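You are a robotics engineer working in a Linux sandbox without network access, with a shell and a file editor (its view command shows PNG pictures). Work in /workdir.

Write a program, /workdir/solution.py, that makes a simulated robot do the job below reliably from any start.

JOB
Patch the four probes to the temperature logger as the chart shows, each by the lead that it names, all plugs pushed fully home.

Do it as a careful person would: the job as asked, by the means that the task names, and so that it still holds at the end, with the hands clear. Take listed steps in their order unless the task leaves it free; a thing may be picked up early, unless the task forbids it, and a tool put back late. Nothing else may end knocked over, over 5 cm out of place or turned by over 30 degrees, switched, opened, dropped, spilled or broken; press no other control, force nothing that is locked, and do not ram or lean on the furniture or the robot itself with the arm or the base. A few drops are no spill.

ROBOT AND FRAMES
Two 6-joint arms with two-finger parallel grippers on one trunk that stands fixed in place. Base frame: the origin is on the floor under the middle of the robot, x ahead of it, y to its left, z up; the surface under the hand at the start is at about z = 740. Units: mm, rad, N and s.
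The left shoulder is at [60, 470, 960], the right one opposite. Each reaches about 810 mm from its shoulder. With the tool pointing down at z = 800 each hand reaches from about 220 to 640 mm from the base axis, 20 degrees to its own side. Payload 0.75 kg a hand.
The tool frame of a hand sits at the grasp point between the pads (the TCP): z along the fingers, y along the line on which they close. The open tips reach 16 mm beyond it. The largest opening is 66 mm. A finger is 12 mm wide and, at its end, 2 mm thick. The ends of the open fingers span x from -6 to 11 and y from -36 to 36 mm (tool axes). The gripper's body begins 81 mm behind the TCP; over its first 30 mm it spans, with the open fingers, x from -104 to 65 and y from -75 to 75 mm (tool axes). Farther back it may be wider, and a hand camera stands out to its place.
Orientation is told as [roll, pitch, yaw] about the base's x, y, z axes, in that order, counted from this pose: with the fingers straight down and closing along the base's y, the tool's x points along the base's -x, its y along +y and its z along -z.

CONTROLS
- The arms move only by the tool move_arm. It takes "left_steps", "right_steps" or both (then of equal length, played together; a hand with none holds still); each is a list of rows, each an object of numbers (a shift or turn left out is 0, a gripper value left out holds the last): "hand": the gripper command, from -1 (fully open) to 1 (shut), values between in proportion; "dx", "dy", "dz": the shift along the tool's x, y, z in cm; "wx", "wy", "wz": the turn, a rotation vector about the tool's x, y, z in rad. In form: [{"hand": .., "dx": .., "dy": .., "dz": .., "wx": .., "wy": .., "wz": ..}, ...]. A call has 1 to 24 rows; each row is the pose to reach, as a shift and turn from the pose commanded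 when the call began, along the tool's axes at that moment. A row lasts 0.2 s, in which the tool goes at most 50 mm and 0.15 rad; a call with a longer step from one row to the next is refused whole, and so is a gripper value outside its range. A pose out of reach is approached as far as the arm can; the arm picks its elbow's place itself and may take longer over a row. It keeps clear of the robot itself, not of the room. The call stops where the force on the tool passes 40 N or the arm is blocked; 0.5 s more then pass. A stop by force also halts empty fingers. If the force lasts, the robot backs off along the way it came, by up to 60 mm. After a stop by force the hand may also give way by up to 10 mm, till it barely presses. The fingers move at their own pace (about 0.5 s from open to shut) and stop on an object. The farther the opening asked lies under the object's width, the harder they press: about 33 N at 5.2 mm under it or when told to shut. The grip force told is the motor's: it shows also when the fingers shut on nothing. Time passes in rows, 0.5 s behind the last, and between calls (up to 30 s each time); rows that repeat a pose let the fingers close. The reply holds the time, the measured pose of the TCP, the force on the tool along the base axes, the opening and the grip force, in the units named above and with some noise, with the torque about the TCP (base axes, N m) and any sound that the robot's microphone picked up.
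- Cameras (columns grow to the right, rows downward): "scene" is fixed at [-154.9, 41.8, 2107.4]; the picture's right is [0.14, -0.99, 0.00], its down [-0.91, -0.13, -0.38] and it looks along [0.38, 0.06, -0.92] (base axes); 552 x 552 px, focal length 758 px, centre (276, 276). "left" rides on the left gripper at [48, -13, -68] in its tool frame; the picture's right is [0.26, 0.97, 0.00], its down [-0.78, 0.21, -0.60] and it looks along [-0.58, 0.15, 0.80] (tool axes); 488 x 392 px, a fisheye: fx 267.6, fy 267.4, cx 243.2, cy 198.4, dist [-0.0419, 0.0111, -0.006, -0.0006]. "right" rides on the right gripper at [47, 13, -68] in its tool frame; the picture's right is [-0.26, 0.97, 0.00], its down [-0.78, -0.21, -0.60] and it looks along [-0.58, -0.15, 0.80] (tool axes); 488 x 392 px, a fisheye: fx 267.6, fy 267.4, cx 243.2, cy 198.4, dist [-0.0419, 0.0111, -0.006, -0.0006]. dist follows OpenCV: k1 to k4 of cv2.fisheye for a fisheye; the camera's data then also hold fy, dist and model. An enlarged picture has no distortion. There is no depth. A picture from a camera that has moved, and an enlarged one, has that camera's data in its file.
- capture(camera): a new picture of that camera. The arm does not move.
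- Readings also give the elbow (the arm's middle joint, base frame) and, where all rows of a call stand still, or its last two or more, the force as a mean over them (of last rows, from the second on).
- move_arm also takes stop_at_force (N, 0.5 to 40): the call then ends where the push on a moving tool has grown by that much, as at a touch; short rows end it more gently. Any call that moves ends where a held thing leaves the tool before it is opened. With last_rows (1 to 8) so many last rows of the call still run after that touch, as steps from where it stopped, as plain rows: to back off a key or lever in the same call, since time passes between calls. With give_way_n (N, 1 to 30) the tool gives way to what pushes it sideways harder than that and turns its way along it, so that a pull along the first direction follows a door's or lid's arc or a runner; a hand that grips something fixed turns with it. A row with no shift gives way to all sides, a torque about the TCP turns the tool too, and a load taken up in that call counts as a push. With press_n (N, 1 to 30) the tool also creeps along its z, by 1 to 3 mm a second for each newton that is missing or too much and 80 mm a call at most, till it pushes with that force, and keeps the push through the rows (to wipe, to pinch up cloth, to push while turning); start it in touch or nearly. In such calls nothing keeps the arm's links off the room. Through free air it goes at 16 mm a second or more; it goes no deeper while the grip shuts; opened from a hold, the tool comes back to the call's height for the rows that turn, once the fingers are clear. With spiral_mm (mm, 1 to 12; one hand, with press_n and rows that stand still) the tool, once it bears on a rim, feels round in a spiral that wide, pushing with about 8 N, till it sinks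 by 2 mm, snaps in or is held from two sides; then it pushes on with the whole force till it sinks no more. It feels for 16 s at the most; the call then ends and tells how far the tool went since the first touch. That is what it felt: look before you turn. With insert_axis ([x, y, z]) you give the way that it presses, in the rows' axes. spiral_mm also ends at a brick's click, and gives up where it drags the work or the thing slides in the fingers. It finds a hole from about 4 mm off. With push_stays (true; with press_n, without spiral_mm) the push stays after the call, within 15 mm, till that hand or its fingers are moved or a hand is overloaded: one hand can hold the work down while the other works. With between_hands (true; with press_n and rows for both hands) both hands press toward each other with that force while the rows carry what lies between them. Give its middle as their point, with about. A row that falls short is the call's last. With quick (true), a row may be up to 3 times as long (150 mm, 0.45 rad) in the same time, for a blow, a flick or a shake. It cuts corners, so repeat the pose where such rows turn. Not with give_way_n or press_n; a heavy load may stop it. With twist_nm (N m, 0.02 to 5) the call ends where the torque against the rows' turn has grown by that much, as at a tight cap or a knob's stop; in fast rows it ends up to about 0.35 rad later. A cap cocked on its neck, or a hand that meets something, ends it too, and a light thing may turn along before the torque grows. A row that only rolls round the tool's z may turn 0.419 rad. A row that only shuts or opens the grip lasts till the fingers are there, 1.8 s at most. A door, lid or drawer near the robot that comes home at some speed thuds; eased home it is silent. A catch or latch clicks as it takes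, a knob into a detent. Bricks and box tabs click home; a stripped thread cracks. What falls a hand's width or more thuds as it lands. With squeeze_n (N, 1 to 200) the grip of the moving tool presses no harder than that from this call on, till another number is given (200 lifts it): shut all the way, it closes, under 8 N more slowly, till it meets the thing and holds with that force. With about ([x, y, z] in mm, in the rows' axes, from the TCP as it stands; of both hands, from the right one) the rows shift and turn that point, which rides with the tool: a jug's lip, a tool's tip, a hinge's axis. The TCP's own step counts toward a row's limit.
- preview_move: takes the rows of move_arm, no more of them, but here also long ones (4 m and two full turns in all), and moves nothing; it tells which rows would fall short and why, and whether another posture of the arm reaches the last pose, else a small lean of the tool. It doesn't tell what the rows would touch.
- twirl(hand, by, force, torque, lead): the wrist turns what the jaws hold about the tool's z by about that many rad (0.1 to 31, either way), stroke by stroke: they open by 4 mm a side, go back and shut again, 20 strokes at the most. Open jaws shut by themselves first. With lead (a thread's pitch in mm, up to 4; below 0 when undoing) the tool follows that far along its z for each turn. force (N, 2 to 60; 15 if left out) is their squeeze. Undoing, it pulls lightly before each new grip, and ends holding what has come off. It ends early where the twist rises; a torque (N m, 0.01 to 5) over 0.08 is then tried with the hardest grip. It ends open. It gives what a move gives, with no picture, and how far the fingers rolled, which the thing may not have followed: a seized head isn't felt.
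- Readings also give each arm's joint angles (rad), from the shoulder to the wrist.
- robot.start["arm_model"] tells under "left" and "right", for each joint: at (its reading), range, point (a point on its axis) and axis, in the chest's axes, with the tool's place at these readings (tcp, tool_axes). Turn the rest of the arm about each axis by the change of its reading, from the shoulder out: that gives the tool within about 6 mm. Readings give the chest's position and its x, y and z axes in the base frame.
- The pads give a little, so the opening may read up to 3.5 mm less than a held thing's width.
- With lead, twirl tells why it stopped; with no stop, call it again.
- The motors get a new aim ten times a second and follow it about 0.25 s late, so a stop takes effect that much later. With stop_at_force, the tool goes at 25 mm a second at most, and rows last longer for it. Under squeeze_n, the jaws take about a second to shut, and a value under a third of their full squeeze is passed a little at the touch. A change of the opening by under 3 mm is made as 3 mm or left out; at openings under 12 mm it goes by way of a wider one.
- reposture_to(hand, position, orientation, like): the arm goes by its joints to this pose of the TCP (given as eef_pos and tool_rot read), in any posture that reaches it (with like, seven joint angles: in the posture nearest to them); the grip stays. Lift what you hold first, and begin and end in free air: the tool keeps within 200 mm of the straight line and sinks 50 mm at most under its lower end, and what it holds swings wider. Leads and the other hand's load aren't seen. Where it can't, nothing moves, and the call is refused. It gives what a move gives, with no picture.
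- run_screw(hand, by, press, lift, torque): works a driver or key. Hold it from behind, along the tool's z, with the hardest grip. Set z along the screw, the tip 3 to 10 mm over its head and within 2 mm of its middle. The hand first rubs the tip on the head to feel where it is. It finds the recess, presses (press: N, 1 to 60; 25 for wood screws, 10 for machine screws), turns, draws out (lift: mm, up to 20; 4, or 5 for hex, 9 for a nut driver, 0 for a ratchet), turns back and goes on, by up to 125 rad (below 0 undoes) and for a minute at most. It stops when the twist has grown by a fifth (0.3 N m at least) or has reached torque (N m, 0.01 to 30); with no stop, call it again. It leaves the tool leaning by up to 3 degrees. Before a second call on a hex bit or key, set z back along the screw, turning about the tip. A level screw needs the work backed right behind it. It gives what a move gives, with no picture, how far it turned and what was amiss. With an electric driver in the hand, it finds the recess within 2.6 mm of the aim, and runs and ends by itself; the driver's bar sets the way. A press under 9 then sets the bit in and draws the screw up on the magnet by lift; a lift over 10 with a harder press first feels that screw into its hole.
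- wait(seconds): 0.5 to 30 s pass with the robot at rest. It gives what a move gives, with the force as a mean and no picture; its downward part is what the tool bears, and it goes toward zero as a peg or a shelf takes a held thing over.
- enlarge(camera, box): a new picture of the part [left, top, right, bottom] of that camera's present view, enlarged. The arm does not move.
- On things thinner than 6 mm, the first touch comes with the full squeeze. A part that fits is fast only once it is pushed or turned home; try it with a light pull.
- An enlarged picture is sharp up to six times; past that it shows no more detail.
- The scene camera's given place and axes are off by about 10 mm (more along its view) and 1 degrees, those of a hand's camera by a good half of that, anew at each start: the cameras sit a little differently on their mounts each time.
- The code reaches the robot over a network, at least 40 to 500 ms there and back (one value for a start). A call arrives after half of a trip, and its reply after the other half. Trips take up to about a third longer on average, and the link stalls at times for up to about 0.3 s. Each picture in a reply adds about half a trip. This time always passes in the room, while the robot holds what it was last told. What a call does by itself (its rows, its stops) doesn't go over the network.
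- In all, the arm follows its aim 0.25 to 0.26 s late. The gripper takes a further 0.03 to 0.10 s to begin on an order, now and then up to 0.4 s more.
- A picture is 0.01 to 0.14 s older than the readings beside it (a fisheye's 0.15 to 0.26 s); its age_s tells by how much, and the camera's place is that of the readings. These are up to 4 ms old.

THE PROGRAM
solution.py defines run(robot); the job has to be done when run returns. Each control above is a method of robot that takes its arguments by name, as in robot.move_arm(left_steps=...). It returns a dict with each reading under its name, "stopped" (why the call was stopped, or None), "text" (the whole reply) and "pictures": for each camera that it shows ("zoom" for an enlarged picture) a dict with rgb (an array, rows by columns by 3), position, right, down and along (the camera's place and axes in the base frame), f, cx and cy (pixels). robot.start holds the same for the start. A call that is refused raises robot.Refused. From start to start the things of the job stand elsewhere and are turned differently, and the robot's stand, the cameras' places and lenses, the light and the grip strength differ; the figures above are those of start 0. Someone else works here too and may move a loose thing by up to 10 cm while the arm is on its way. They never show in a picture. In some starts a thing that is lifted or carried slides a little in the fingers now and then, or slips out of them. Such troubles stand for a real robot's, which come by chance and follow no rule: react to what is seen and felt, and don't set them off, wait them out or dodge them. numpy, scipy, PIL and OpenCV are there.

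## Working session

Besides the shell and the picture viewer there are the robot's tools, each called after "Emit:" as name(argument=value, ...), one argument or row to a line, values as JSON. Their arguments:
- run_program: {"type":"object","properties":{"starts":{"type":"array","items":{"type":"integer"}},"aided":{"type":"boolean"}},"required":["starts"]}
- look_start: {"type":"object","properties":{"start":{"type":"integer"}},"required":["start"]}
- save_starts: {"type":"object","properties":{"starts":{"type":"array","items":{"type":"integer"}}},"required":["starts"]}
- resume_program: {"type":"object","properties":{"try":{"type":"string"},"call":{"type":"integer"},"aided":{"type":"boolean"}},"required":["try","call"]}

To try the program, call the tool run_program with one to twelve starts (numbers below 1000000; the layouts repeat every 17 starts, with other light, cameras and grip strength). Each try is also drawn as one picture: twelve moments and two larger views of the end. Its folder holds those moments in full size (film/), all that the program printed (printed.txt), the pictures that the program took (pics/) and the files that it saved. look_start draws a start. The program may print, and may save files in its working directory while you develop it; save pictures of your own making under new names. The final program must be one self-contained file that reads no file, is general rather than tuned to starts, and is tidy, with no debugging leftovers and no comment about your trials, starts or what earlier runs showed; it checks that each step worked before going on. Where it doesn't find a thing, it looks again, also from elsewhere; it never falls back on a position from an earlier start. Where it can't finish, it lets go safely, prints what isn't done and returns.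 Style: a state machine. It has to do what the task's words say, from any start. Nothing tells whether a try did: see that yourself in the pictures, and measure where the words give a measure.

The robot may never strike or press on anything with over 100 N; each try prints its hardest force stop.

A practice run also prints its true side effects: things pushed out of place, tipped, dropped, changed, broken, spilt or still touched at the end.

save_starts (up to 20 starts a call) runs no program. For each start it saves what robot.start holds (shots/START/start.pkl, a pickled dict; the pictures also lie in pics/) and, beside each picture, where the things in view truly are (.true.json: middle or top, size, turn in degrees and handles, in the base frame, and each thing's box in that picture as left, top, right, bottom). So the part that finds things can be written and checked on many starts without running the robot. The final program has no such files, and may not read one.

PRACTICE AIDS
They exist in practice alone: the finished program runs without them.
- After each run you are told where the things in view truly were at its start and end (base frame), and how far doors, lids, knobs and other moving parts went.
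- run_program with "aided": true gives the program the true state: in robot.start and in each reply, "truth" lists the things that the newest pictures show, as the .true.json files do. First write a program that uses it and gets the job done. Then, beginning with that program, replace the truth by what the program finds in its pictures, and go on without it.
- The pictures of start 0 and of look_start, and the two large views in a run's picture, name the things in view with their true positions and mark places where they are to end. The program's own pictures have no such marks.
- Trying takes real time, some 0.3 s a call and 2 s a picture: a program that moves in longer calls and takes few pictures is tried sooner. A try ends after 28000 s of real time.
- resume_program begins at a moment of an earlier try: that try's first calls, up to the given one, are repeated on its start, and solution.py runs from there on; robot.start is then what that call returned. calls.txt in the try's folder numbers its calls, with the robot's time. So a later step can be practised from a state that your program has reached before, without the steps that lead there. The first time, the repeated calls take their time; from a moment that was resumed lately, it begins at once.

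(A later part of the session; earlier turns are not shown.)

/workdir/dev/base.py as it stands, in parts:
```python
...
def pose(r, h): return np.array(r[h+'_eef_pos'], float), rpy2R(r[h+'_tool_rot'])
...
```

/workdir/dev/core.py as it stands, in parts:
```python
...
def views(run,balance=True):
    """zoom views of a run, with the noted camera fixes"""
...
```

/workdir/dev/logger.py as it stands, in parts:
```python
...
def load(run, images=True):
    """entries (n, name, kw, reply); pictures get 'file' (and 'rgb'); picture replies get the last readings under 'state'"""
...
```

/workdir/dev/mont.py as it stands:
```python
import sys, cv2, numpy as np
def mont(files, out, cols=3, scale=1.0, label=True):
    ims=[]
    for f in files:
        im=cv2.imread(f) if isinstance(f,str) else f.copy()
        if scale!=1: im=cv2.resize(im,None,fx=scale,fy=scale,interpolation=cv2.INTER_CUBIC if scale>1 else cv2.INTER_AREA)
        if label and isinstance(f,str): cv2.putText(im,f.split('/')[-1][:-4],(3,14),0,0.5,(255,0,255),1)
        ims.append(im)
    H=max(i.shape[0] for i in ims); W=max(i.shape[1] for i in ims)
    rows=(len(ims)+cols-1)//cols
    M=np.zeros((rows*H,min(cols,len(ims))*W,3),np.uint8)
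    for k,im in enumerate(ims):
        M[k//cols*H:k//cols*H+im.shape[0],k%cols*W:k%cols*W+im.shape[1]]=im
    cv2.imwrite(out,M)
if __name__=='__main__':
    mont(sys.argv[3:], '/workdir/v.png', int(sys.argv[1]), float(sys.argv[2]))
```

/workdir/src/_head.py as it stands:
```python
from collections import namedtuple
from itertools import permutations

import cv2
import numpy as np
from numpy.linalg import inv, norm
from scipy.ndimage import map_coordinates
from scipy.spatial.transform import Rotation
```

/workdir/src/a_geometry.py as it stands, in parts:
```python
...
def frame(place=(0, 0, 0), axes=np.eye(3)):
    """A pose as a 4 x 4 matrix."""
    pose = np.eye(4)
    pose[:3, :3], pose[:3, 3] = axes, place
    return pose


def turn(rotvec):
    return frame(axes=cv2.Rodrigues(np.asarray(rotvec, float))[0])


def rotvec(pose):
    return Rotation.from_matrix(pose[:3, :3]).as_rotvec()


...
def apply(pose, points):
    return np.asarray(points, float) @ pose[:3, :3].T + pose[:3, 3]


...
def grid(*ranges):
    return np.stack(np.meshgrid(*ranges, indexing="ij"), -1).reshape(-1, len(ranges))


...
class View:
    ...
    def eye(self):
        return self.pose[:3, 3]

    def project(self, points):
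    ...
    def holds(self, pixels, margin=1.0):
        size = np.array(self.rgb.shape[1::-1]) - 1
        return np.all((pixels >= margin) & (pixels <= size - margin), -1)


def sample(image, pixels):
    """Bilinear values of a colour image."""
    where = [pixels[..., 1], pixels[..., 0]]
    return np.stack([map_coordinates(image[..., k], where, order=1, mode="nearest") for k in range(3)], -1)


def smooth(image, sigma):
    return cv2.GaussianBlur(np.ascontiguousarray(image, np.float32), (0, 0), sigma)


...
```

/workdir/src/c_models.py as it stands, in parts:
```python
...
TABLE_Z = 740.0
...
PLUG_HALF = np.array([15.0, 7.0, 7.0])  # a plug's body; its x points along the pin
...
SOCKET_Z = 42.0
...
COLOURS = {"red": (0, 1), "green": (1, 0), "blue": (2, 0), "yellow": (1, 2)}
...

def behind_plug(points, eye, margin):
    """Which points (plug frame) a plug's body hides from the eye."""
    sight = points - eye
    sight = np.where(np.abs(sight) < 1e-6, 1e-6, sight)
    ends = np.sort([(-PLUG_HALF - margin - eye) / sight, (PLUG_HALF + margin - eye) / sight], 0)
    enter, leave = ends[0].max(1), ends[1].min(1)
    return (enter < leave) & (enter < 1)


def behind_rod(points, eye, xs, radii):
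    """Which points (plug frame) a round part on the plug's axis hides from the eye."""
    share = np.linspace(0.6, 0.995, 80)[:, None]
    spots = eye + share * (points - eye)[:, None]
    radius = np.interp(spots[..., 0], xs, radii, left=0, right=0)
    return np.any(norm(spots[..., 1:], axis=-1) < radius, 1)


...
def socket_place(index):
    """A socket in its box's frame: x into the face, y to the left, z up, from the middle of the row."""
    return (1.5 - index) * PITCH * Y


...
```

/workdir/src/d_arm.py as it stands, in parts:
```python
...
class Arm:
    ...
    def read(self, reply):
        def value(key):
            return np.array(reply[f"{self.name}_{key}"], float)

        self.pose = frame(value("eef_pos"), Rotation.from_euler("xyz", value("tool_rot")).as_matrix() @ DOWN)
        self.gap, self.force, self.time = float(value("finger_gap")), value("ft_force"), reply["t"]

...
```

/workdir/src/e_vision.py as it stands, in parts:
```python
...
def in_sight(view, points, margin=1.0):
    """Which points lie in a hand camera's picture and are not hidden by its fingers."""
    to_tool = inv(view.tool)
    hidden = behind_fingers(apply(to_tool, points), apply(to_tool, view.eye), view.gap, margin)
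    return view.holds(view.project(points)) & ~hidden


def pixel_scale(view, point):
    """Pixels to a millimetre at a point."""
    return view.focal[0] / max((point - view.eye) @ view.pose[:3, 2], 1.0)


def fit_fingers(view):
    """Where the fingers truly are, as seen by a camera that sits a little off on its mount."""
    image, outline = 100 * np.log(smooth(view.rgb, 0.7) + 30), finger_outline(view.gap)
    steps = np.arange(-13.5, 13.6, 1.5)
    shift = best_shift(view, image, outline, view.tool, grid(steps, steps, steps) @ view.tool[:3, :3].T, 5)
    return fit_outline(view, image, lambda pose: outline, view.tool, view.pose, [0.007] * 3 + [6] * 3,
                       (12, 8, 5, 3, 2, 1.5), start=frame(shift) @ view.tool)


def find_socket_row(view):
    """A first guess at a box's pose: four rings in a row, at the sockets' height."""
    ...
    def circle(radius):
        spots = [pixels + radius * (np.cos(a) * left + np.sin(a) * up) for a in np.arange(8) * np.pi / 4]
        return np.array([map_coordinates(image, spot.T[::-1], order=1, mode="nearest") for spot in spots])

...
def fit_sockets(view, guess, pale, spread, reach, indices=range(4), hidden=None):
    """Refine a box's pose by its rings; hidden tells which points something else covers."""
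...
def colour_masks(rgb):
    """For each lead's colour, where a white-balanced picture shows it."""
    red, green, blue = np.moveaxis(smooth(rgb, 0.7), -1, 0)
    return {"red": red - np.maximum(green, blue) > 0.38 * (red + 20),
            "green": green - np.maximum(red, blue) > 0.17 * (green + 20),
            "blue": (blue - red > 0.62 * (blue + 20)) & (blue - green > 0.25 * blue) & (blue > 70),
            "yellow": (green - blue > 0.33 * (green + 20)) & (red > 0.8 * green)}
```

Emit:
run_program(
  starts=[1,2,3,4,5,6,7,8,9,10,12,13],
  aided=true,
)

```text
start 1: the program ran to its end; ended at 11 s after 15 calls; force stops 0; side effects: none; picture: runs/012_start1/film.png
truly, at the start (base frame, mm): yellow lead middle [360.0, 15.0, 743.0]; yellow plug middle [412.0, 276.0, 747.0], turned -71.0 degrees; yellow plug middle [311.0, -246.0, 747.0], turned -82.0 degrees; red lead middle [251.0, -71.0, 743.0]; red plug middle [275.0, 197.0, 747.0], turned -165.0 degrees; red plug middle [226.0, -340.0, 747.0], turned -139.0 degrees; blue lead middle [344.0, 40.0, 744.0]; blue plug middle [320.0, 308.0, 747.0], turned -19.0 degrees; blue plug middle [384.0, -223.0, 747.0], turned 10.0 degrees; green lead middle [335.0, 180.0, 744.0]; green plug middle [292.0, 446.0, 747.0], turned 87.0 degrees; green plug middle [385.0, -86.0, 747.0], turned -119.0 degrees; patch chart middle [697.0, 23.0, 903.0], turned -83.0 degrees
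truly, at the end (base frame, mm): yellow lead middle [360.0, 15.0, 743.0]; yellow plug middle [412.0, 276.0, 747.0], turned -71.0 degrees; yellow plug middle [311.0, -246.0, 747.0], turned -82.0 degrees; red lead middle [251.0, -71.0, 743.0]; red plug middle [275.0, 197.0, 747.0], turned -165.0 degrees; red plug middle [226.0, -340.0, 747.0], turned -139.0 degrees; blue lead middle [344.0, 40.0, 744.0]; blue plug middle [320.0, 308.0, 747.0], turned -19.0 degrees; blue plug middle [384.0, -223.0, 747.0], turned 10.0 degrees; green lead middle [335.0, 180.0, 744.0]; green plug middle [292.0, 446.0, 747.0], turned 87.0 degrees; green plug middle [385.0, -86.0, 747.0], turned -119.0 degrees; patch chart middle [697.0, 23.0, 903.0], turned -83.0 degrees

start 2: the program ran to its end; ended at 12 s after 15 calls; force stops 0; side effects: none; picture: runs/012_start2/film.png
truly, at the start (base frame, mm): yellow lead middle [377.0, 152.0, 745.0]; yellow plug middle [405.0, 416.0, 747.0], turned -162.0 degrees; yellow plug middle [370.0, -110.0, 750.0], turned -15.0 degrees; red lead middle [260.0, -16.0, 743.0]; red plug middle [227.0, 252.0, 747.0], turned -152.0 degrees; red plug middle [293.0, -283.0, 747.0], turned -127.0 degrees; blue lead middle [395.0, -35.0, 743.0]; blue plug middle [458.0, 226.0, 747.0], turned -81.0 degrees; blue plug middle [331.0, -296.0, 747.0], turned -65.0 degrees; green lead middle [375.0, 153.0, 744.0]; green plug middle [331.0, 419.0, 747.0], turned 74.0 degrees; green plug middle [419.0, -114.0, 747.0], turned -121.0 degrees
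truly, at the end (base frame, mm): yellow lead middle [377.0, 152.0, 745.0]; yellow plug middle [405.0, 416.0, 747.0], turned -162.0 degrees; yellow plug middle [370.0, -110.0, 750.0], turned -15.0 degrees; red lead middle [260.0, -16.0, 743.0]; red plug middle [227.0, 252.0, 747.0], turned -152.0 degrees; red plug middle [293.0, -283.0, 747.0], turned -127.0 degrees; blue lead middle [395.0, -35.0, 743.0]; blue plug middle [458.0, 226.0, 747.0], turned -81.0 degrees; blue plug middle [331.0, -296.0, 747.0], turned -65.0 degrees; green lead middle [375.0, 153.0, 744.0]; green plug middle [331.0, 419.0, 747.0], turned 74.0 degrees; green plug middle [419.0, -114.0, 747.0], turned -121.0 degrees

start 3: the program ran to its end; ended at 16 s after 15 calls; force stops 0; side effects: none; picture: runs/012_start3/film.png
truly, at the start (base frame, mm): yellow lead middle [344.0, -22.0, 743.0]; yellow plug middle [349.0, 248.0, 747.0], turned -31.0 degrees; yellow plug middle [339.0, -291.0, 747.0], turned -38.0 degrees; red lead middle [302.0, 128.0, 743.0]; red plug middle [344.0, 395.0, 747.0], turned 19.0 degrees; red plug middle [260.0, -138.0, 747.0], turned -99.0 degrees; blue lead middle [406.0, 62.0, 743.0]; blue plug middle [391.0, 331.0, 747.0], turned -23.0 degrees; blue plug middle [422.0, -207.0, 747.0], turned -113.0 degrees; green lead middle [251.0, -11.0, 743.0]; green plug middle [226.0, 258.0, 747.0], turned -159.0 degrees; green plug middle [276.0, -279.0, 747.0], turned 25.0 degrees
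truly, at the end (base frame, mm): yellow lead middle [344.0, -22.0, 743.0]; yellow plug middle [349.0, 248.0, 747.0], turned -31.0 degrees; yellow plug middle [339.0, -291.0, 747.0], turned -38.0 degrees; red lead middle [302.0, 128.0, 743.0]; red plug middle [344.0, 395.0, 747.0], turned 19.0 degrees; red plug middle [260.0, -138.0, 747.0], turned -99.0 degrees; blue lead middle [406.0, 62.0, 743.0]; blue plug middle [391.0, 331.0, 747.0], turned -23.0 degrees; blue plug middle [422.0, -207.0, 747.0], turned -113.0 degrees; green lead middle [251.0, -11.0, 743.0]; green plug middle [226.0, 258.0, 747.0], turned -159.0 degrees; green plug middle [276.0, -279.0, 747.0], turned 25.0 degrees; patch chart middle [729.0, 61.0, 903.0], turned -87.0 degrees

start 4: the program ran to its end; ended at 14 s after 15 calls; force stops 0; side effects: none; picture: runs/012_start4/film.png
truly, at the start (base frame, mm): yellow lead middle [451.0, 21.0, 743.0]; yellow plug middle [448.0, 291.0, 747.0], turned -30.0 degrees; yellow plug middle [454.0, -249.0, 747.0], turned -36.0 degrees; red lead middle [305.0, -62.0, 743.0]; red plug middle [328.0, 206.0, 747.0], turned -164.0 degrees; red plug middle [281.0, -331.0, 747.0], turned -139.0 degrees; blue lead middle [411.0, 88.0, 743.0]; blue plug middle [404.0, 358.0, 747.0], turned -25.0 degrees; blue plug middle [417.0, -182.0, 747.0], turned -115.0 degrees; green lead middle [288.0, 27.0, 743.0]; green plug middle [297.0, 297.0, 747.0], turned -110.0 degrees; green plug middle [278.0, -242.0, 747.0], turned -78.0 degrees
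truly, at the end (base frame, mm): yellow lead middle [451.0, 21.0, 743.0]; yellow plug middle [448.0, 291.0, 747.0], turned -30.0 degrees; yellow plug middle [454.0, -249.0, 747.0], turned -36.0 degrees; red lead middle [305.0, -62.0, 743.0]; red plug middle [328.0, 206.0, 747.0], turned -164.0 degrees; red plug middle [281.0, -331.0, 747.0], turned -139.0 degrees; blue lead middle [411.0, 88.0, 743.0]; blue plug middle [404.0, 358.0, 747.0], turned -25.0 degrees; blue plug middle [417.0, -182.0, 747.0], turned -115.0 degrees; green lead middle [288.0, 27.0, 743.0]; green plug middle [297.0, 297.0, 747.0], turned -110.0 degrees; green plug middle [278.0, -242.0, 747.0], turned -78.0 degrees

start 5: the program ran to its end; ended at 9 s after 15 calls; force stops 0; side effects: none; picture: runs/012_start5/film.png
truly, at the start (base frame, mm): yellow lead middle [411.0, 170.0, 743.0]; yellow plug middle [342.0, 432.0, 747.0], turned -44.0 degrees; yellow plug middle [468.0, -92.0, 747.0], turned -30.0 degrees; red lead middle [268.0, 173.0, 743.0]; red plug middle [252.0, 442.0, 747.0], turned -156.0 degrees; red plug middle [285.0, -97.0, 747.0], turned -130.0 degrees; blue lead middle [410.0, 115.0, 744.0]; blue plug middle [418.0, 380.0, 747.0], turned -110.0 degrees; blue plug middle [388.0, -151.0, 747.0], turned 174.0 degrees; green lead middle [386.0, 55.0, 744.0]; green plug middle [353.0, 322.0, 747.0], turned 14.0 degrees; green plug middle [418.0, -211.0, 747.0], turned -106.0 degrees; patch chart middle [720.0, 179.0, 903.0], turned -85.0 degrees
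truly, at the end (base frame, mm): yellow lead middle [411.0, 170.0, 743.0]; yellow plug middle [342.0, 432.0, 747.0], turned -44.0 degrees; yellow plug middle [468.0, -92.0, 747.0], turned -30.0 degrees; red lead middle [268.0, 173.0, 743.0]; red plug middle [252.0, 442.0, 747.0], turned -156.0 degrees; red plug middle [285.0, -97.0, 747.0], turned -130.0 degrees; blue lead middle [410.0, 115.0, 744.0]; blue plug middle [418.0, 380.0, 747.0], turned -110.0 degrees; blue plug middle [388.0, -151.0, 747.0], turned 174.0 degrees; green lead middle [386.0, 55.0, 744.0]; green plug middle [353.0, 322.0, 747.0], turned 14.0 degrees; green plug middle [418.0, -211.0, 747.0], turned -106.0 degrees; patch chart middle [720.0, 179.0, 903.0], turned -85.0 degrees

start 6: the program ran to its end; ended at 11 s after 15 calls; force stops 0; side effects: none; picture: runs/012_start6/film.png
truly, at the start (base frame, mm): yellow lead middle [513.0, 185.0, 743.0]; yellow plug middle [527.0, 454.0, 747.0], turned -33.0 degrees; yellow plug middle [498.0, -84.0, 747.0], turned -40.0 degrees; red lead middle [361.0, 181.0, 743.0]; red plug middle [413.0, 446.0, 747.0], turned 180.0 degrees; red plug middle [309.0, -84.0, 747.0], turned -14.0 degrees; blue lead middle [374.0, 78.0, 743.0]; blue plug middle [371.0, 347.0, 747.0], turned -90.0 degrees; blue plug middle [377.0, -192.0, 747.0], turned 28.0 degrees; green lead middle [270.0, 25.0, 743.0]; green plug middle [272.0, 295.0, 747.0], turned -109.0 degrees; green plug middle [267.0, -245.0, 747.0], turned -77.0 degrees
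truly, at the end (base frame, mm): yellow lead middle [513.0, 185.0, 743.0]; yellow plug middle [527.0, 454.0, 747.0], turned -33.0 degrees; yellow plug middle [498.0, -84.0, 747.0], turned -40.0 degrees; red lead middle [361.0, 181.0, 743.0]; red plug middle [413.0, 446.0, 747.0], turned 180.0 degrees; red plug middle [309.0, -84.0, 747.0], turned -14.0 degrees; blue lead middle [374.0, 78.0, 743.0]; blue plug middle [371.0, 347.0, 747.0], turned -90.0 degrees; blue plug middle [377.0, -192.0, 747.0], turned 28.0 degrees; green lead middle [270.0, 25.0, 743.0]; green plug middle [272.0, 295.0, 747.0], turned -109.0 degrees; green plug middle [267.0, -245.0, 747.0], turned -77.0 degrees

start 7: the program ran to its end; ended at 10 s after 15 calls; force stops 0; side effects: none; picture: runs/012_start7/film.png
truly, at the start (base frame, mm): yellow lead middle [350.0, 39.0, 744.0]; yellow plug middle [358.0, 308.0, 747.0], turned 45.0 degrees; yellow plug middle [347.0, -230.0, 747.0], turned -92.0 degrees; red lead middle [345.0, -55.0, 744.0]; red plug middle [396.0, 205.0, 747.0], turned 75.0 degrees; red plug middle [327.0, -323.0, 747.0], turned -68.0 degrees; blue lead middle [501.0, 30.0, 743.0]; blue plug middle [500.0, 299.0, 747.0], turned -26.0 degrees; blue plug middle [501.0, -240.0, 747.0], turned -116.0 degrees; green lead middle [412.0, -16.0, 743.0]; green plug middle [429.0, 254.0, 747.0], turned -129.0 degrees; green plug middle [394.0, -285.0, 747.0], turned -116.0 degrees
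truly, at the end (base frame, mm): yellow lead middle [350.0, 39.0, 744.0]; yellow plug middle [358.0, 308.0, 747.0], turned 45.0 degrees; yellow plug middle [347.0, -230.0, 747.0], turned -92.0 degrees; red lead middle [345.0, -55.0, 744.0]; red plug middle [396.0, 205.0, 747.0], turned 75.0 degrees; red plug middle [327.0, -323.0, 747.0], turned -68.0 degrees; blue lead middle [501.0, 30.0, 743.0]; blue plug middle [500.0, 299.0, 747.0], turned -26.0 degrees; blue plug middle [501.0, -240.0, 747.0], turned -116.0 degrees; green lead middle [412.0, -16.0, 743.0]; green plug middle [429.0, 254.0, 747.0], turned -129.0 degrees; green plug middle [394.0, -285.0, 747.0], turned -116.0 degrees

start 8: the program ran to its end; ended at 12 s after 15 calls; force stops 0; side effects: none; picture: runs/012_start8/film.png
truly, at the start (base frame, mm): yellow lead middle [394.0, 99.0, 744.0]; yellow plug middle [399.0, 367.0, 747.0], turned -165.0 degrees; yellow plug middle [397.0, -167.0, 749.0], turned 6.0 degrees; red lead middle [225.0, -38.0, 743.0]; red plug middle [227.0, 232.0, 747.0], turned -160.0 degrees; red plug middle [222.0, -308.0, 747.0], turned -134.0 degrees; blue lead middle [383.0, -23.0, 744.0]; blue plug middle [367.0, 246.0, 747.0], turned 11.0 degrees; blue plug middle [403.0, -293.0, 747.0], turned -89.0 degrees; green lead middle [300.0, -58.0, 743.0]; green plug middle [275.0, 211.0, 747.0], turned -103.0 degrees; green plug middle [325.0, -326.0, 747.0], turned -71.0 degrees
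truly, at the end (base frame, mm): yellow lead middle [394.0, 99.0, 744.0]; yellow plug middle [399.0, 367.0, 747.0], turned -165.0 degrees; yellow plug middle [397.0, -167.0, 749.0], turned 6.0 degrees; red lead middle [225.0, -38.0, 743.0]; red plug middle [227.0, 232.0, 747.0], turned -160.0 degrees; red plug middle [222.0, -308.0, 747.0], turned -134.0 degrees; blue lead middle [383.0, -23.0, 744.0]; blue plug middle [367.0, 246.0, 747.0], turned 11.0 degrees; blue plug middle [403.0, -293.0, 747.0], turned -89.0 degrees; green lead middle [300.0, -58.0, 743.0]; green plug middle [275.0, 211.0, 747.0], turned -103.0 degrees; green plug middle [325.0, -326.0, 747.0], turned -71.0 degrees; patch chart middle [705.0, 80.0, 903.0], turned -88.0 degrees

start 9: the program ran to its end; ended at 14 s after 15 calls; force stops 0; side effects: none; picture: runs/012_start9/film.png
truly, at the start (base frame, mm): yellow lead middle [428.0, -108.0, 744.0]; yellow plug middle [480.0, 149.0, 747.0], turned -132.0 degrees; yellow plug middle [370.0, -364.0, 747.0], turned -93.0 degrees; red lead middle [387.0, -106.0, 744.0]; red plug middle [375.0, 154.0, 747.0], turned -115.0 degrees; red plug middle [419.0, -366.0, 747.0], turned -7.0 degrees; blue lead middle [447.0, -11.0, 743.0]; blue plug middle [435.0, 259.0, 747.0], turned -31.0 degrees; blue plug middle [464.0, -280.0, 747.0], turned -44.0 degrees; green lead middle [317.0, 7.0, 743.0]; green plug middle [290.0, 276.0, 747.0], turned -114.0 degrees; green plug middle [344.0, -261.0, 747.0], turned -96.0 degrees
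truly, at the end (base frame, mm): yellow lead middle [428.0, -108.0, 744.0]; yellow plug middle [480.0, 149.0, 747.0], turned -132.0 degrees; yellow plug middle [370.0, -364.0, 747.0], turned -93.0 degrees; red lead middle [387.0, -106.0, 744.0]; red plug middle [375.0, 154.0, 747.0], turned -115.0 degrees; red plug middle [419.0, -366.0, 747.0], turned -7.0 degrees; blue lead middle [447.0, -11.0, 743.0]; blue plug middle [435.0, 259.0, 747.0], turned -31.0 degrees; blue plug middle [464.0, -280.0, 747.0], turned -44.0 degrees; green lead middle [317.0, 7.0, 743.0]; green plug middle [290.0, 276.0, 747.0], turned -114.0 degrees; green plug middle [344.0, -261.0, 747.0], turned -96.0 degrees

start 10: the program ran to its end; ended at 9 s after 15 calls; force stops 0; side effects: none; picture: runs/012_start10/film.png
truly, at the start (base frame, mm): yellow lead middle [356.0, 132.0, 744.0]; yellow plug middle [392.0, 398.0, 747.0], turned 66.0 degrees; yellow plug middle [264.0, -119.0, 747.0], turned -80.0 degrees; red lead middle [349.0, -81.0, 743.0]; red plug middle [331.0, 185.0, 747.0], turned -78.0 degrees; red plug middle [355.0, -348.0, 747.0], turned -162.0 degrees; blue lead middle [321.0, -17.0, 743.0]; blue plug middle [272.0, 248.0, 747.0], turned -55.0 degrees; blue plug middle [372.0, -282.0, 747.0], turned -79.0 degrees; green lead middle [233.0, -80.0, 743.0]; green plug middle [219.0, 190.0, 747.0], turned -104.0 degrees; green plug middle [247.0, -349.0, 747.0], turned -71.0 degrees; patch chart middle [715.0, 128.0, 903.0], turned -85.0 degrees
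truly, at the end (base frame, mm): yellow lead middle [356.0, 132.0, 744.0]; yellow plug middle [392.0, 398.0, 747.0], turned 66.0 degrees; yellow plug middle [264.0, -119.0, 747.0], turned -80.0 degrees; red lead middle [349.0, -81.0, 743.0]; red plug middle [331.0, 185.0, 747.0], turned -78.0 degrees; red plug middle [355.0, -348.0, 747.0], turned -162.0 degrees; blue lead middle [321.0, -17.0, 743.0]; blue plug middle [272.0, 248.0, 747.0], turned -55.0 degrees; blue plug middle [372.0, -282.0, 747.0], turned -79.0 degrees; green lead middle [233.0, -80.0, 743.0]; green plug middle [219.0, 190.0, 747.0], turned -104.0 degrees; green plug middle [247.0, -349.0, 747.0], turned -71.0 degrees; patch chart middle [715.0, 128.0, 903.0], turned -85.0 degrees

start 12: the program ran to its end; ended at 10 s after 15 calls; force stops 0; side effects: none; picture: runs/012_start12/film.png
truly, at the start (base frame, mm): yellow lead middle [413.0, 72.0, 743.0]; yellow plug middle [407.0, 341.0, 747.0], turned -87.0 degrees; yellow plug middle [418.0, -197.0, 747.0], turned 7.0 degrees; red lead middle [372.0, -35.0, 744.0]; red plug middle [365.0, 233.0, 747.0], turned -31.0 degrees; red plug middle [383.0, -304.0, 747.0], turned -127.0 degrees; blue lead middle [493.0, 102.0, 743.0]; blue plug middle [531.0, 369.0, 747.0], turned -34.0 degrees; blue plug middle [455.0, -165.0, 747.0], turned -124.0 degrees; green lead middle [404.0, 142.0, 743.0]; green plug middle [458.0, 406.0, 747.0], turned 83.0 degrees; green plug middle [348.0, -122.0, 747.0], turned 39.0 degrees
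truly, at the end (base frame, mm): yellow lead middle [413.0, 72.0, 743.0]; yellow plug middle [407.0, 341.0, 747.0], turned -87.0 degrees; yellow plug middle [418.0, -197.0, 747.0], turned 7.0 degrees; red lead middle [372.0, -35.0, 744.0]; red plug middle [365.0, 233.0, 747.0], turned -31.0 degrees; red plug middle [383.0, -304.0, 747.0], turned -127.0 degrees; blue lead middle [493.0, 102.0, 743.0]; blue plug middle [531.0, 369.0, 747.0], turned -34.0 degrees; blue plug middle [455.0, -165.0, 747.0], turned -124.0 degrees; green lead middle [404.0, 142.0, 743.0]; green plug middle [458.0, 406.0, 747.0], turned 83.0 degrees; green plug middle [348.0, -122.0, 747.0], turned 39.0 degrees

start 13: the program ran to its end; ended at 11 s after 15 calls; force stops 0; side effects: none; picture: runs/012_start13/film.png
truly, at the start (base frame, mm): yellow lead middle [510.0, 249.0, 744.0]; yellow plug middle [566.0, 514.0, 747.0], turned 155.0 degrees; yellow plug middle [433.0, -10.0, 747.0], turned -107.0 degrees; red lead middle [357.0, 141.0, 743.0]; red plug middle [351.0, 410.0, 747.0], turned -158.0 degrees; red plug middle [364.0, -129.0, 747.0], turned -132.0 degrees; blue lead middle [417.0, 48.0, 743.0]; blue plug middle [438.0, 317.0, 747.0], turned -18.0 degrees; blue plug middle [397.0, -221.0, 747.0], turned -134.0 degrees; green lead middle [460.0, 117.0, 743.0]; green plug middle [480.0, 386.0, 747.0], turned -119.0 degrees; green plug middle [439.0, -152.0, 747.0], turned 71.0 degrees
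truly, at the end (base frame, mm): yellow lead middle [510.0, 249.0, 744.0]; yellow plug middle [566.0, 514.0, 747.0], turned 155.0 degrees; yellow plug middle [433.0, -10.0, 747.0], turned -107.0 degrees; red lead middle [357.0, 141.0, 743.0]; red plug middle [351.0, 410.0, 747.0], turned -158.0 degrees; red plug middle [364.0, -129.0, 747.0], turned -132.0 degrees; blue lead middle [417.0, 48.0, 743.0]; blue plug middle [438.0, 317.0, 747.0], turned -18.0 degrees; blue plug middle [397.0, -221.0, 747.0], turned -134.0 degrees; green lead middle [460.0, 117.0, 743.0]; green plug middle [480.0, 386.0, 747.0], turned -119.0 degrees; green plug middle [439.0, -152.0, 747.0], turned 71.0 degrees
```

```bash
cd /workdir && cat >> src/e_vision.py <<'E'


def table_tint(view):
    """Gains for red, green and blue that turn the table in a picture middle grey."""
    pixels = view.project(grid(np.arange(260, 420, 8), np.arange(-400, 600, 8), [TABLE_Z]))
    return 150 / np.median(sample(view.rgb, pixels[view.holds(pixels)]), 0)


Sighting = namedtuple("Sighting", "pose score")


class TableMap:
    """Pictures laid flat on the table, a millimetre to a cell: rows run along x, columns along y."""

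    def __init__(self, views, low, high, height, boxes):
        self.corner = np.array([*low, height], float)
        xs, ys = np.arange(low[0], high[0]), np.arange(low[1], high[1])
        points = grid(xs, ys, [height])
        rgb = np.full((len(points), 3), 150, np.float32)
        for view in views:
            pixels = view.project(points)
            seen = view.holds(pixels)
            for box in boxes:
                seen &= ~box.hides(points, view.eye)
            blur = 0.3 * pixel_scale(view, points[len(points) // 2 + len(ys) // 2])
            rgb[seen] = sample(smooth(view.rgb, blur), pixels[seen])
        self.rgb = rgb.reshape(len(xs), len(ys), 3)
        self.masks = colour_masks(self.rgb)

    def points(self, mask):
        return self.corner + np.pad(np.argwhere(mask), ((0, 0), (0, 1)))

    def plugs(self, colour):
        """What looks like plugs of a colour, the best first."""
        mask = self.masks[colour].astype(np.float32)
        dark = np.clip((90 - self.rgb.max(-1)) / 40, 0, 1)
        solid = cv2.blur(mask, (9, 9)) > 0.6
        count, labels = cv2.connectedComponents(cv2.dilate(solid.astype(np.uint8), np.ones((9, 9))))
        sightings = []
        for label in range(1, count):
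            cells = np.argwhere(labels == label)
            low = np.maximum(cells.min(0) - 48, 0)
            window = tuple(slice(a, b) for a, b in zip(low, cells.max(0) + 49))
            best = 0.0, None
            for yaw in np.arange(0, 2 * np.pi, np.pi / 24):
                shape, boot = plug_stencils(yaw)
                scores = cv2.filter2D(mask[window], -1, shape) + cv2.filter2D(dark[window], -1, boot)
                scores *= labels[window] == label
                if scores.max() > best[0]:
                    cell = low + np.unravel_index(scores.argmax(), scores.shape)
                    best = scores.max(), frame(self.corner + [*cell, 0]) @ turn(yaw * Z)
            if best[0] > 0.6:
                sightings.append(Sighting(best[1], best[0]))
        return sorted(sightings, key=lambda sighting: -sighting.score)

    def lies_over(self, upper, lower):
        """Whether one colour's cord cuts another's in two, and so crosses over it."""
        def pieces(mask):
            _, _, stats, _ = cv2.connectedComponentsWithStats(mask.astype(np.uint8))
            return np.sum(stats[1:, cv2.CC_STAT_AREA] > 40)

        under = cv2.dilate(self.masks[lower].astype(np.uint8), np.ones((2, 2)))
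        over = cv2.dilate(self.masks[upper].astype(np.uint8), np.ones((5, 5)))
        bridge = over & cv2.dilate(under, np.ones((31, 31)))
        _, labels = cv2.connectedComponents(under | bridge)
        return any(pieces(under & (labels == label)) > 1 for label in np.unique(labels[under > 0]))


def plug_stencils(yaw):
    """Weights for a lead's colour and for black round a plug that points along yaw."""
    cells = np.arange(-46, 47)
    x, y = apply(turn(-yaw * Z), grid(cells, cells, [0]))[:, :2].T

    def patch(back, front, inner, outer):
        inside = (x >= back) & (x <= front) & (np.abs(y) >= inner) & (np.abs(y) <= outer)
        return (inside / inside.sum()).reshape(len(cells), -1).astype(np.float32)

    shape = (patch(-14.5, 14.5, 0, 6.5) - 0.6 * patch(-15, 15, 9, 14) - 0.3 * patch(18, 24, 0, 7)
             - 0.3 * patch(-24, -18, 0, 7) + 0.5 * (patch(-44, -27, 0, 7) - patch(27, 44, 0, 7)))
    return shape, 0.15 * (patch(-24, -17, 0, 3) - patch(17, 24, 0, 3))
E
python3 - <<'E'
s=open('/workdir/src/c_models.py').read()
a=s.index('def behind_plug'); b=s.index('def behind_rod')
s=s[:a]+'''def behind_block(points, eye, low, high):
    """Which points an upright block, given by two corners, hides from the eye."""
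    sight = points - eye
    sight = np.where(np.abs(sight) < 1e-6, 1e-6, sight)
    first, second = (low - eye) / sight, (high - eye) / sight
    enter, leave = np.minimum(first, second).max(1), np.maximum(first, second).min(1)
    return (enter < leave) & (enter < 1) & (leave > 0)


def behind_plug(points, eye, margin):
    """Which points (plug frame) a plug's body hides from the eye."""
    return behind_block(points, eye, -PLUG_HALF - margin, PLUG_HALF + margin)


'''+s[b:]
s+='''

class Box:
    """The pale probe box or the dark logger; its pose is that of the middle of its row of sockets."""

    def __init__(self, pose, pale):
        self.pose, self.pale = pose, pale
        depth, height = (80, 95) if pale else (120, 130)
        self.low, self.high = np.array([0, -122, -SOCKET_Z - 30]), np.array([depth, 122, height - SOCKET_Z])

    def socket(self, index):
        return self.pose @ frame(socket_place(index))

    def hides(self, points, eye):
        to_box = inv(self.pose)
        return behind_block(apply(to_box, points), apply(to_box, eye), self.low, self.high)

    def clearance(self, points):
        """The least distance of some points from the box; below 0 inside it."""
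        local = apply(inv(self.pose), points)
        outside = np.maximum(self.low - local, local - self.high)
        return np.min(norm(np.maximum(outside, 0), axis=-1) + np.minimum(outside.max(-1), 0))
'''
open('/workdir/src/c_models.py','w').write(s)
E
cd dev && cat > t5.py <<'E'
from core import *
import time
runs=sorted(glob.glob('/workdir/runs/01[12]_start*'),key=lambda s:int(s.split('start')[1])); ims=[]; data={}
for run in runs:
    k=int(run.split('start')[1]); vs=views(run); truth=load(run,False)[0][3]['truth']
    tint={0:table_tint(vs[2]),1:table_tint(vs[5])}
    for v in vs: v.rgb=v.rgb*tint[int(v.arm.side<0)].astype(np.float32)
    boxes=[]
    for s in (0,1):
        a,b=(vs[6+s],)*2 if len(vs)==9 else vs[6+2*s:8+2*s]
        g=find_socket_row(a); F=fit_sockets(b,g,s==0,[.05,.05,.05,15,15,15],2.5); boxes.append(Box(F.pose,s==0))
        if F.found.mean()<.9: print('   low box',k,s,F.found.mean())
    line=f'{k}: '+' '.join(f'{b.pose[:3,3].round()} {np.degrees(rotvec(b.pose))[2]:.0f}' for b in boxes); row=[]; found={}
    for s in (0,1):
        t=time.time(); y=(320,-180)[s]
        M=TableMap(vs[2+2*s:4+2*s],(160,y-300),(640,y+300),boxes[s].pose[2,3]-35,boxes)
        im=M.rgb[:,:,::-1].clip(0,255).astype(np.uint8).copy()
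        for c,col in zip(COLOURS,[(0,0,255),(0,255,0),(255,0,0),(0,255,255)]):
            im[M.masks[c]]=col
            P=M.plugs(c); T=[np.array(x['middle']) for x in truth if x['name']==c+' plug']
            for p in P:
                q=p.pose[:3,3]-M.corner; d=p.pose[:3,0]*45; cv2.line(im,(int(q[1]),int(q[0])),(int(q[1]+d[1]),int(q[0]+d[0])),(255,0,255),2)
                e=min([norm((p.pose[:3,3]-x)[:2]) for x in T]+[99])
                if e>35 or p.score<.85: line+=f' [{s}{c} err {e:.0f} sc {p.score:.2f}]'
            own=[p for p in P if p.pose[1,0]*(1-2*s)>0]
            if len(own)!=1: line+=f' !!{s}{c} {len(own)}'
            else: found[c,s]=own[0].pose
        line+=' over:'+','.join(a[0]+b[0] for a,b in permutations(COLOURS,2) if M.lies_over(a,b))
        row.append(im[::-1,::-1])
    print(line); ims.append(np.hstack(row)); data[k]=(boxes[0].pose,boxes[1].pose,found)
pickle.dump(data,open('layouts.pkl','wb'))
mont(ims,'/workdir/v.png',3,0.55)
E
python3 t5.py
```

```text
Traceback (most recent call last):
  File "/workdir/dev/t5.py", line 20, in <module>
    P=M.plugs(c); T=[np.array(x['middle']) for x in truth if x['name']==c+' plug']
                              ~^^^^^^^^^^
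KeyError: 'middle'
```

View /workdir/v.png

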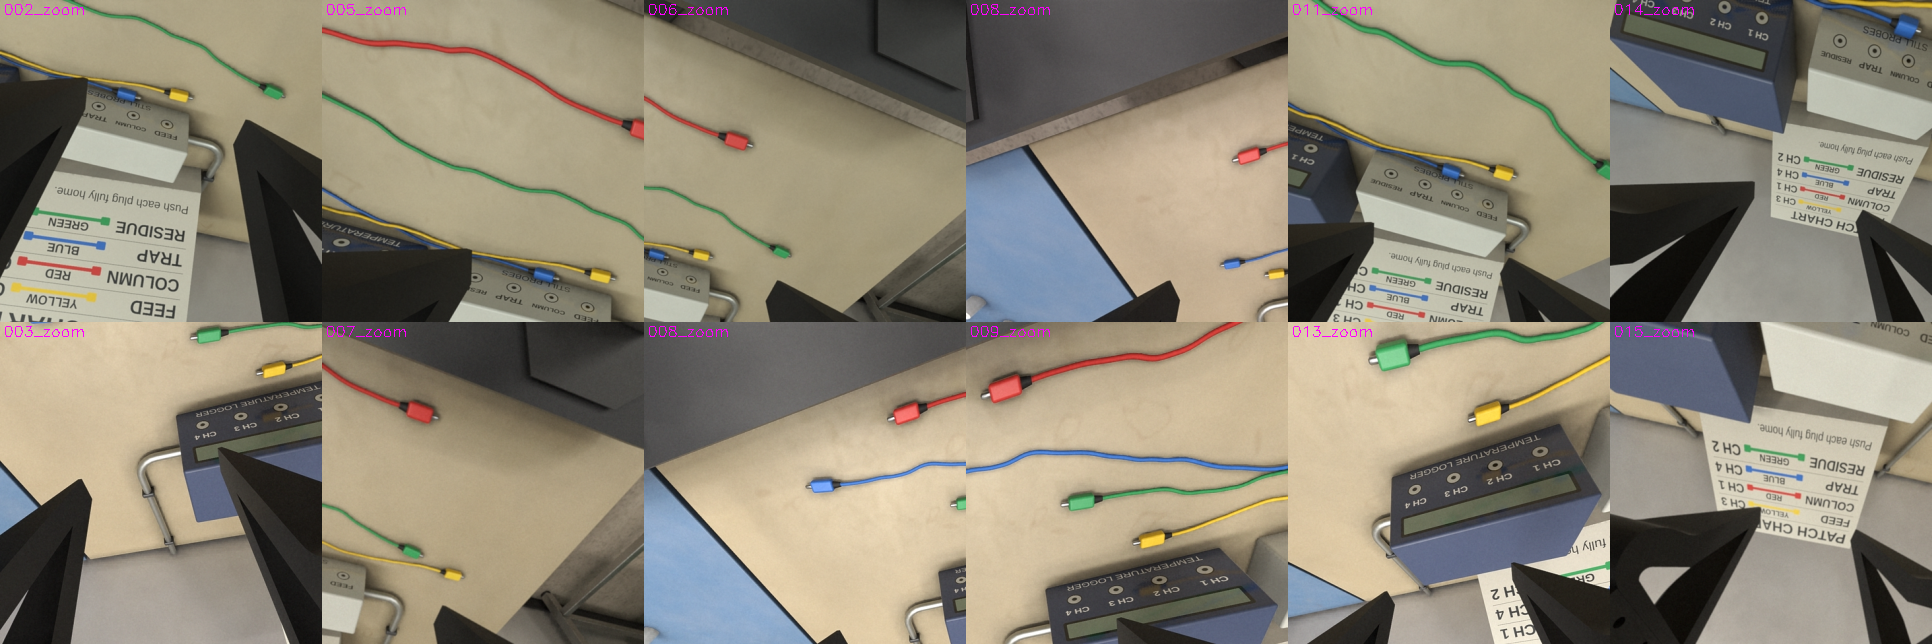

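```bash
cd /workdir/dev && python3 -c "
from core import *
print(load('011',False)[0][3]['truth'][1])" && sed -i "s/x\['middle'\]/x[[k for k in x if 'middle' in k or 'cent' in k][0]]/" t5.py && python3 t5.py
```

```text
{'name': 'yellow plug', 'centre': [404.0, 502.0, 747.0], 'size': [14.0, 14.0, 50.0], 'yaw': -7.0, 'tilt': 90, 'foot_top_z': [740.0, 754.0]}
0: [488. 283. 786.] -1 [492.   6. 802.] 1 over: !!1red 0 [1yellow err 56 sc 1.03] over:
1: [434. 156. 796.] 4 [ 437. -124.  786.] 1 [0red err 28 sc 0.80] [0yellow err 57 sc 0.96] [0yellow err 54 sc 0.81] over:bg over:gy,by
   low box 2 1 0.8973214285714286
2: [494. 220. 795.] -2 [482. -64. 786.] -1 !!0red 0 !!0blue 0 over:yg !!1red 0 !!1blue 0 [1yellow err 5 sc 0.81] over:
3: [477. 216. 787.] -0 [476. -68. 779.] -1 !!0green 0 over: !!1red 0 !!1green 0 over:rg,gr
4: [497. 192. 784.] 2 [ 475. -120.  777.] -1 [0red err 30 sc 0.68] over: !!1red 0 !!1green 0 !!1blue 0 over:
5: [494. 226. 793.] -1 [496. -51. 801.] 0 over: over:gb
6: [528. 279. 779.] 1 [541. -16. 790.] 3 [0yellow err 51 sc 0.99] [0yellow err 99 sc 0.63] !!0yellow 2 over: !!1green 0 over:
7: [545. 238. 787.] -4 [540. -59. 795.] -0 [0blue err 20 sc 0.84] over:yr [1blue err 10 sc 0.76] [1yellow err 6 sc 0.75] over:ry,yr
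8: [440. 179. 786.] 3 [ 433. -125.  784.] 3 !!0red 0 !!0green 0 over:by,yb over:by,yb
9: [539. 121. 793.] -1 [ 536. -181.  785.] -2 [0green err 13 sc 0.60] [0yellow err 36 sc 0.99] over: !!1green 0 [1blue err 18 sc 0.83] [1yellow err 69 sc 0.90] [1yellow err 64 sc 0.68] !!1yellow 3 over:ry
10: [482. 185. 779.] 3 [ 493. -115.  784.] -1 !!0red 0 !!0green 0 !!0blue 0 over: [1red err 2 sc 0.71] !!1green 0 !!1blue 0 !!1yellow 0 over:yr
11: [433. 223. 785.] 1 [435. -56. 790.] 0 over:bg !!1red 0 !!1blue 0 [1yellow err 49 sc 0.98] over:
12: [537. 163. 797.] -0 [ 541. -119.  790.] -0 [0yellow err 50 sc 0.80] over:yg over:rg
   low box 13 0 0.7526041666666666
13: [586.  36. 790.] 0 [595.  35. 793.] 2 over:yg [1red err 22 sc 0.77] !!1blue 0 over:yg
```

View /workdir/v.png

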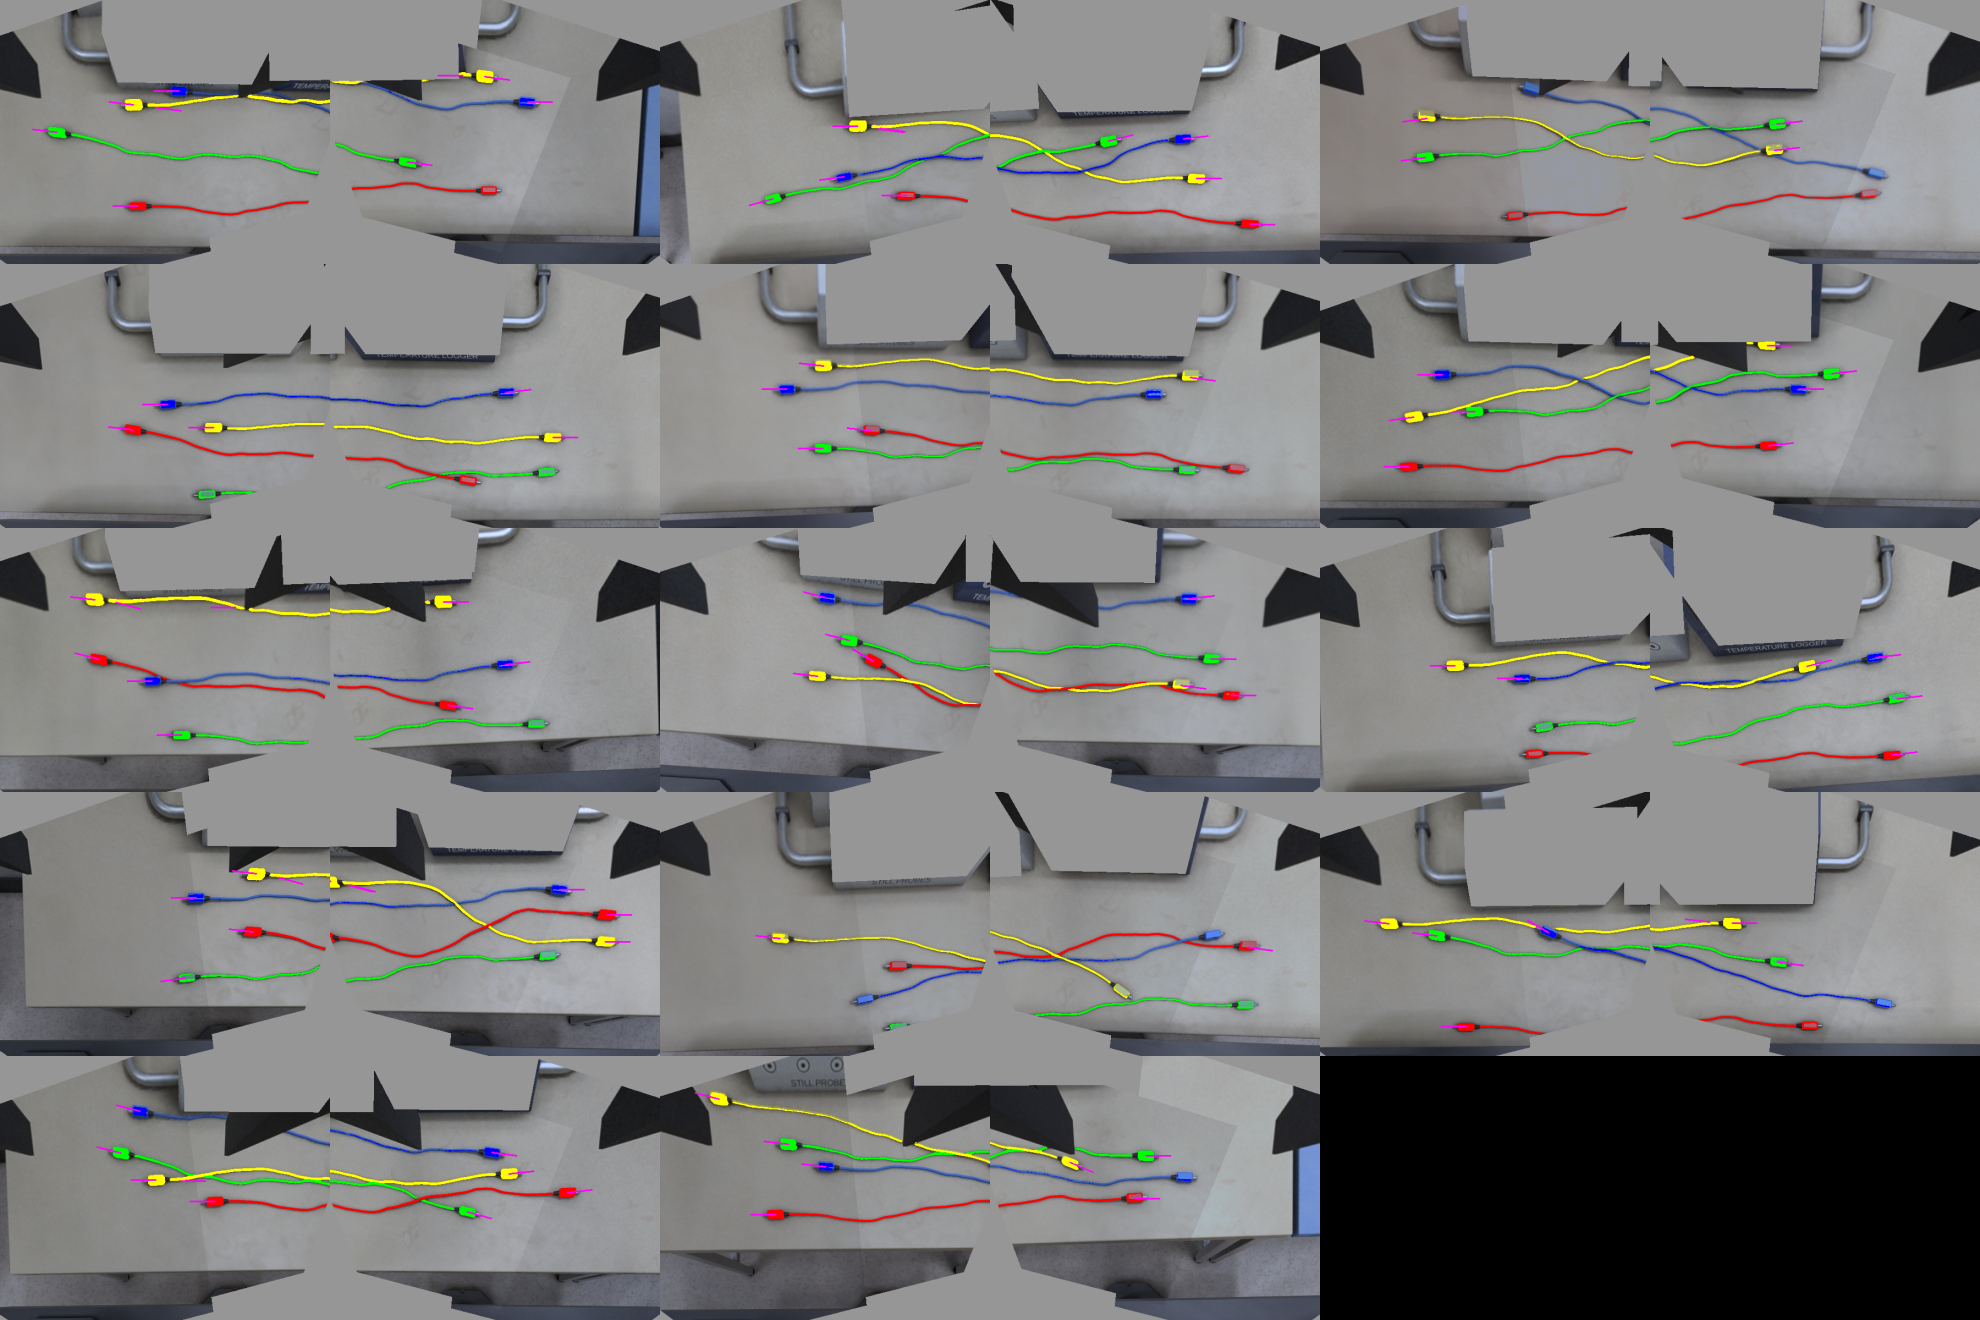

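```bash
cd /workdir && python3 - <<'E'
s=open('src/e_vision.py').read()
a=s.index('def table_tint'); b=s.index('Sighting =')
s=s[:a]+s[b:]
s=s.replace('''def fit_fingers(view):''','''def table_tint(view, boxes):
    """Gains for red, green and blue that turn the table in a picture middle grey; None if it hardly shows."""
    height, width = view.rgb.shape[:2]
    pixels = grid(np.arange(6, width, 12), np.arange(6, height, 12))
    rays = view.rays(pixels)
    points = view.eye + rays * (TABLE_Z - view.eye[2]) / np.minimum(rays[:, 2:], -1e-3)
    bare = in_sight(view, points, 3) & (points[:, 0] > 230) & (points[:, 0] < 600) & (np.abs(points[:, 1] - 30) < 550)
    for box in boxes:
        bare &= ~box.hides(points, view.eye)
    if bare.sum() < 80:
        return None
    colours = sample(view.rgb, pixels[bare]) + 1
    return 150 / np.median(colours[colours.sum(1) >= np.percentile(colours.sum(1), 40)], 0)


def fit_fingers(view):''')
open('src/e_vision.py','w').write(s)
E
cd dev && cat > t6.py <<'E'
from core import *
runs=sorted(glob.glob('/workdir/runs/01[12]_start*'),key=lambda s:int(s.split('start')[1])); data=pickle.load(open('layouts.pkl','rb'))
A=np.zeros((700,700,3),np.float32); B=A.copy()
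def put(I,c):
    u=(c[:,0]-c[:,1])*1.4+350; w=350-(c[:,1]-c[:,2])*1.4
    I[w.clip(0,699).astype(int),u.clip(0,699).astype(int)]=c[:,::-1]
for run in runs:
    k=int(run.split('start')[1]); vs=views(run); boxes=[Box(data[k][s],s==0) for s in (0,1)]
    for v in vs[2:6]:
        v.rgb=v.rgb*table_tint(v,boxes).astype(np.float32)
        P=grid(np.arange(200,600,1.5),np.arange(-480,600,1.5),[745]); px=v.project(P); ok=v.holds(px); hid=boxes[1].hides(P,v.eye)
        c=sample(smooth(v.rgb,.8),px); put(A,c[ok&~hid]); 
        Q=apply(boxes[1].pose,np.r_[grid([0],np.arange(-110,110,2),np.arange(-25,80,2)),grid(np.arange(5,110,2),np.arange(-110,110,2),[88])]); px=v.project(Q); put(B,sample(smooth(v.rgb,.8),px[v.holds(px)]))
for I in (A,B):
    for r in (25,50,100): cv2.circle(I,(350,350),int(r*1.4),(255,255,255),1)
mont([A.clip(0,255).astype(np.uint8),B.clip(0,255).astype(np.uint8)],'/workdir/v.png',2)
E
python3 t6.py
```

```text
(no output)
```

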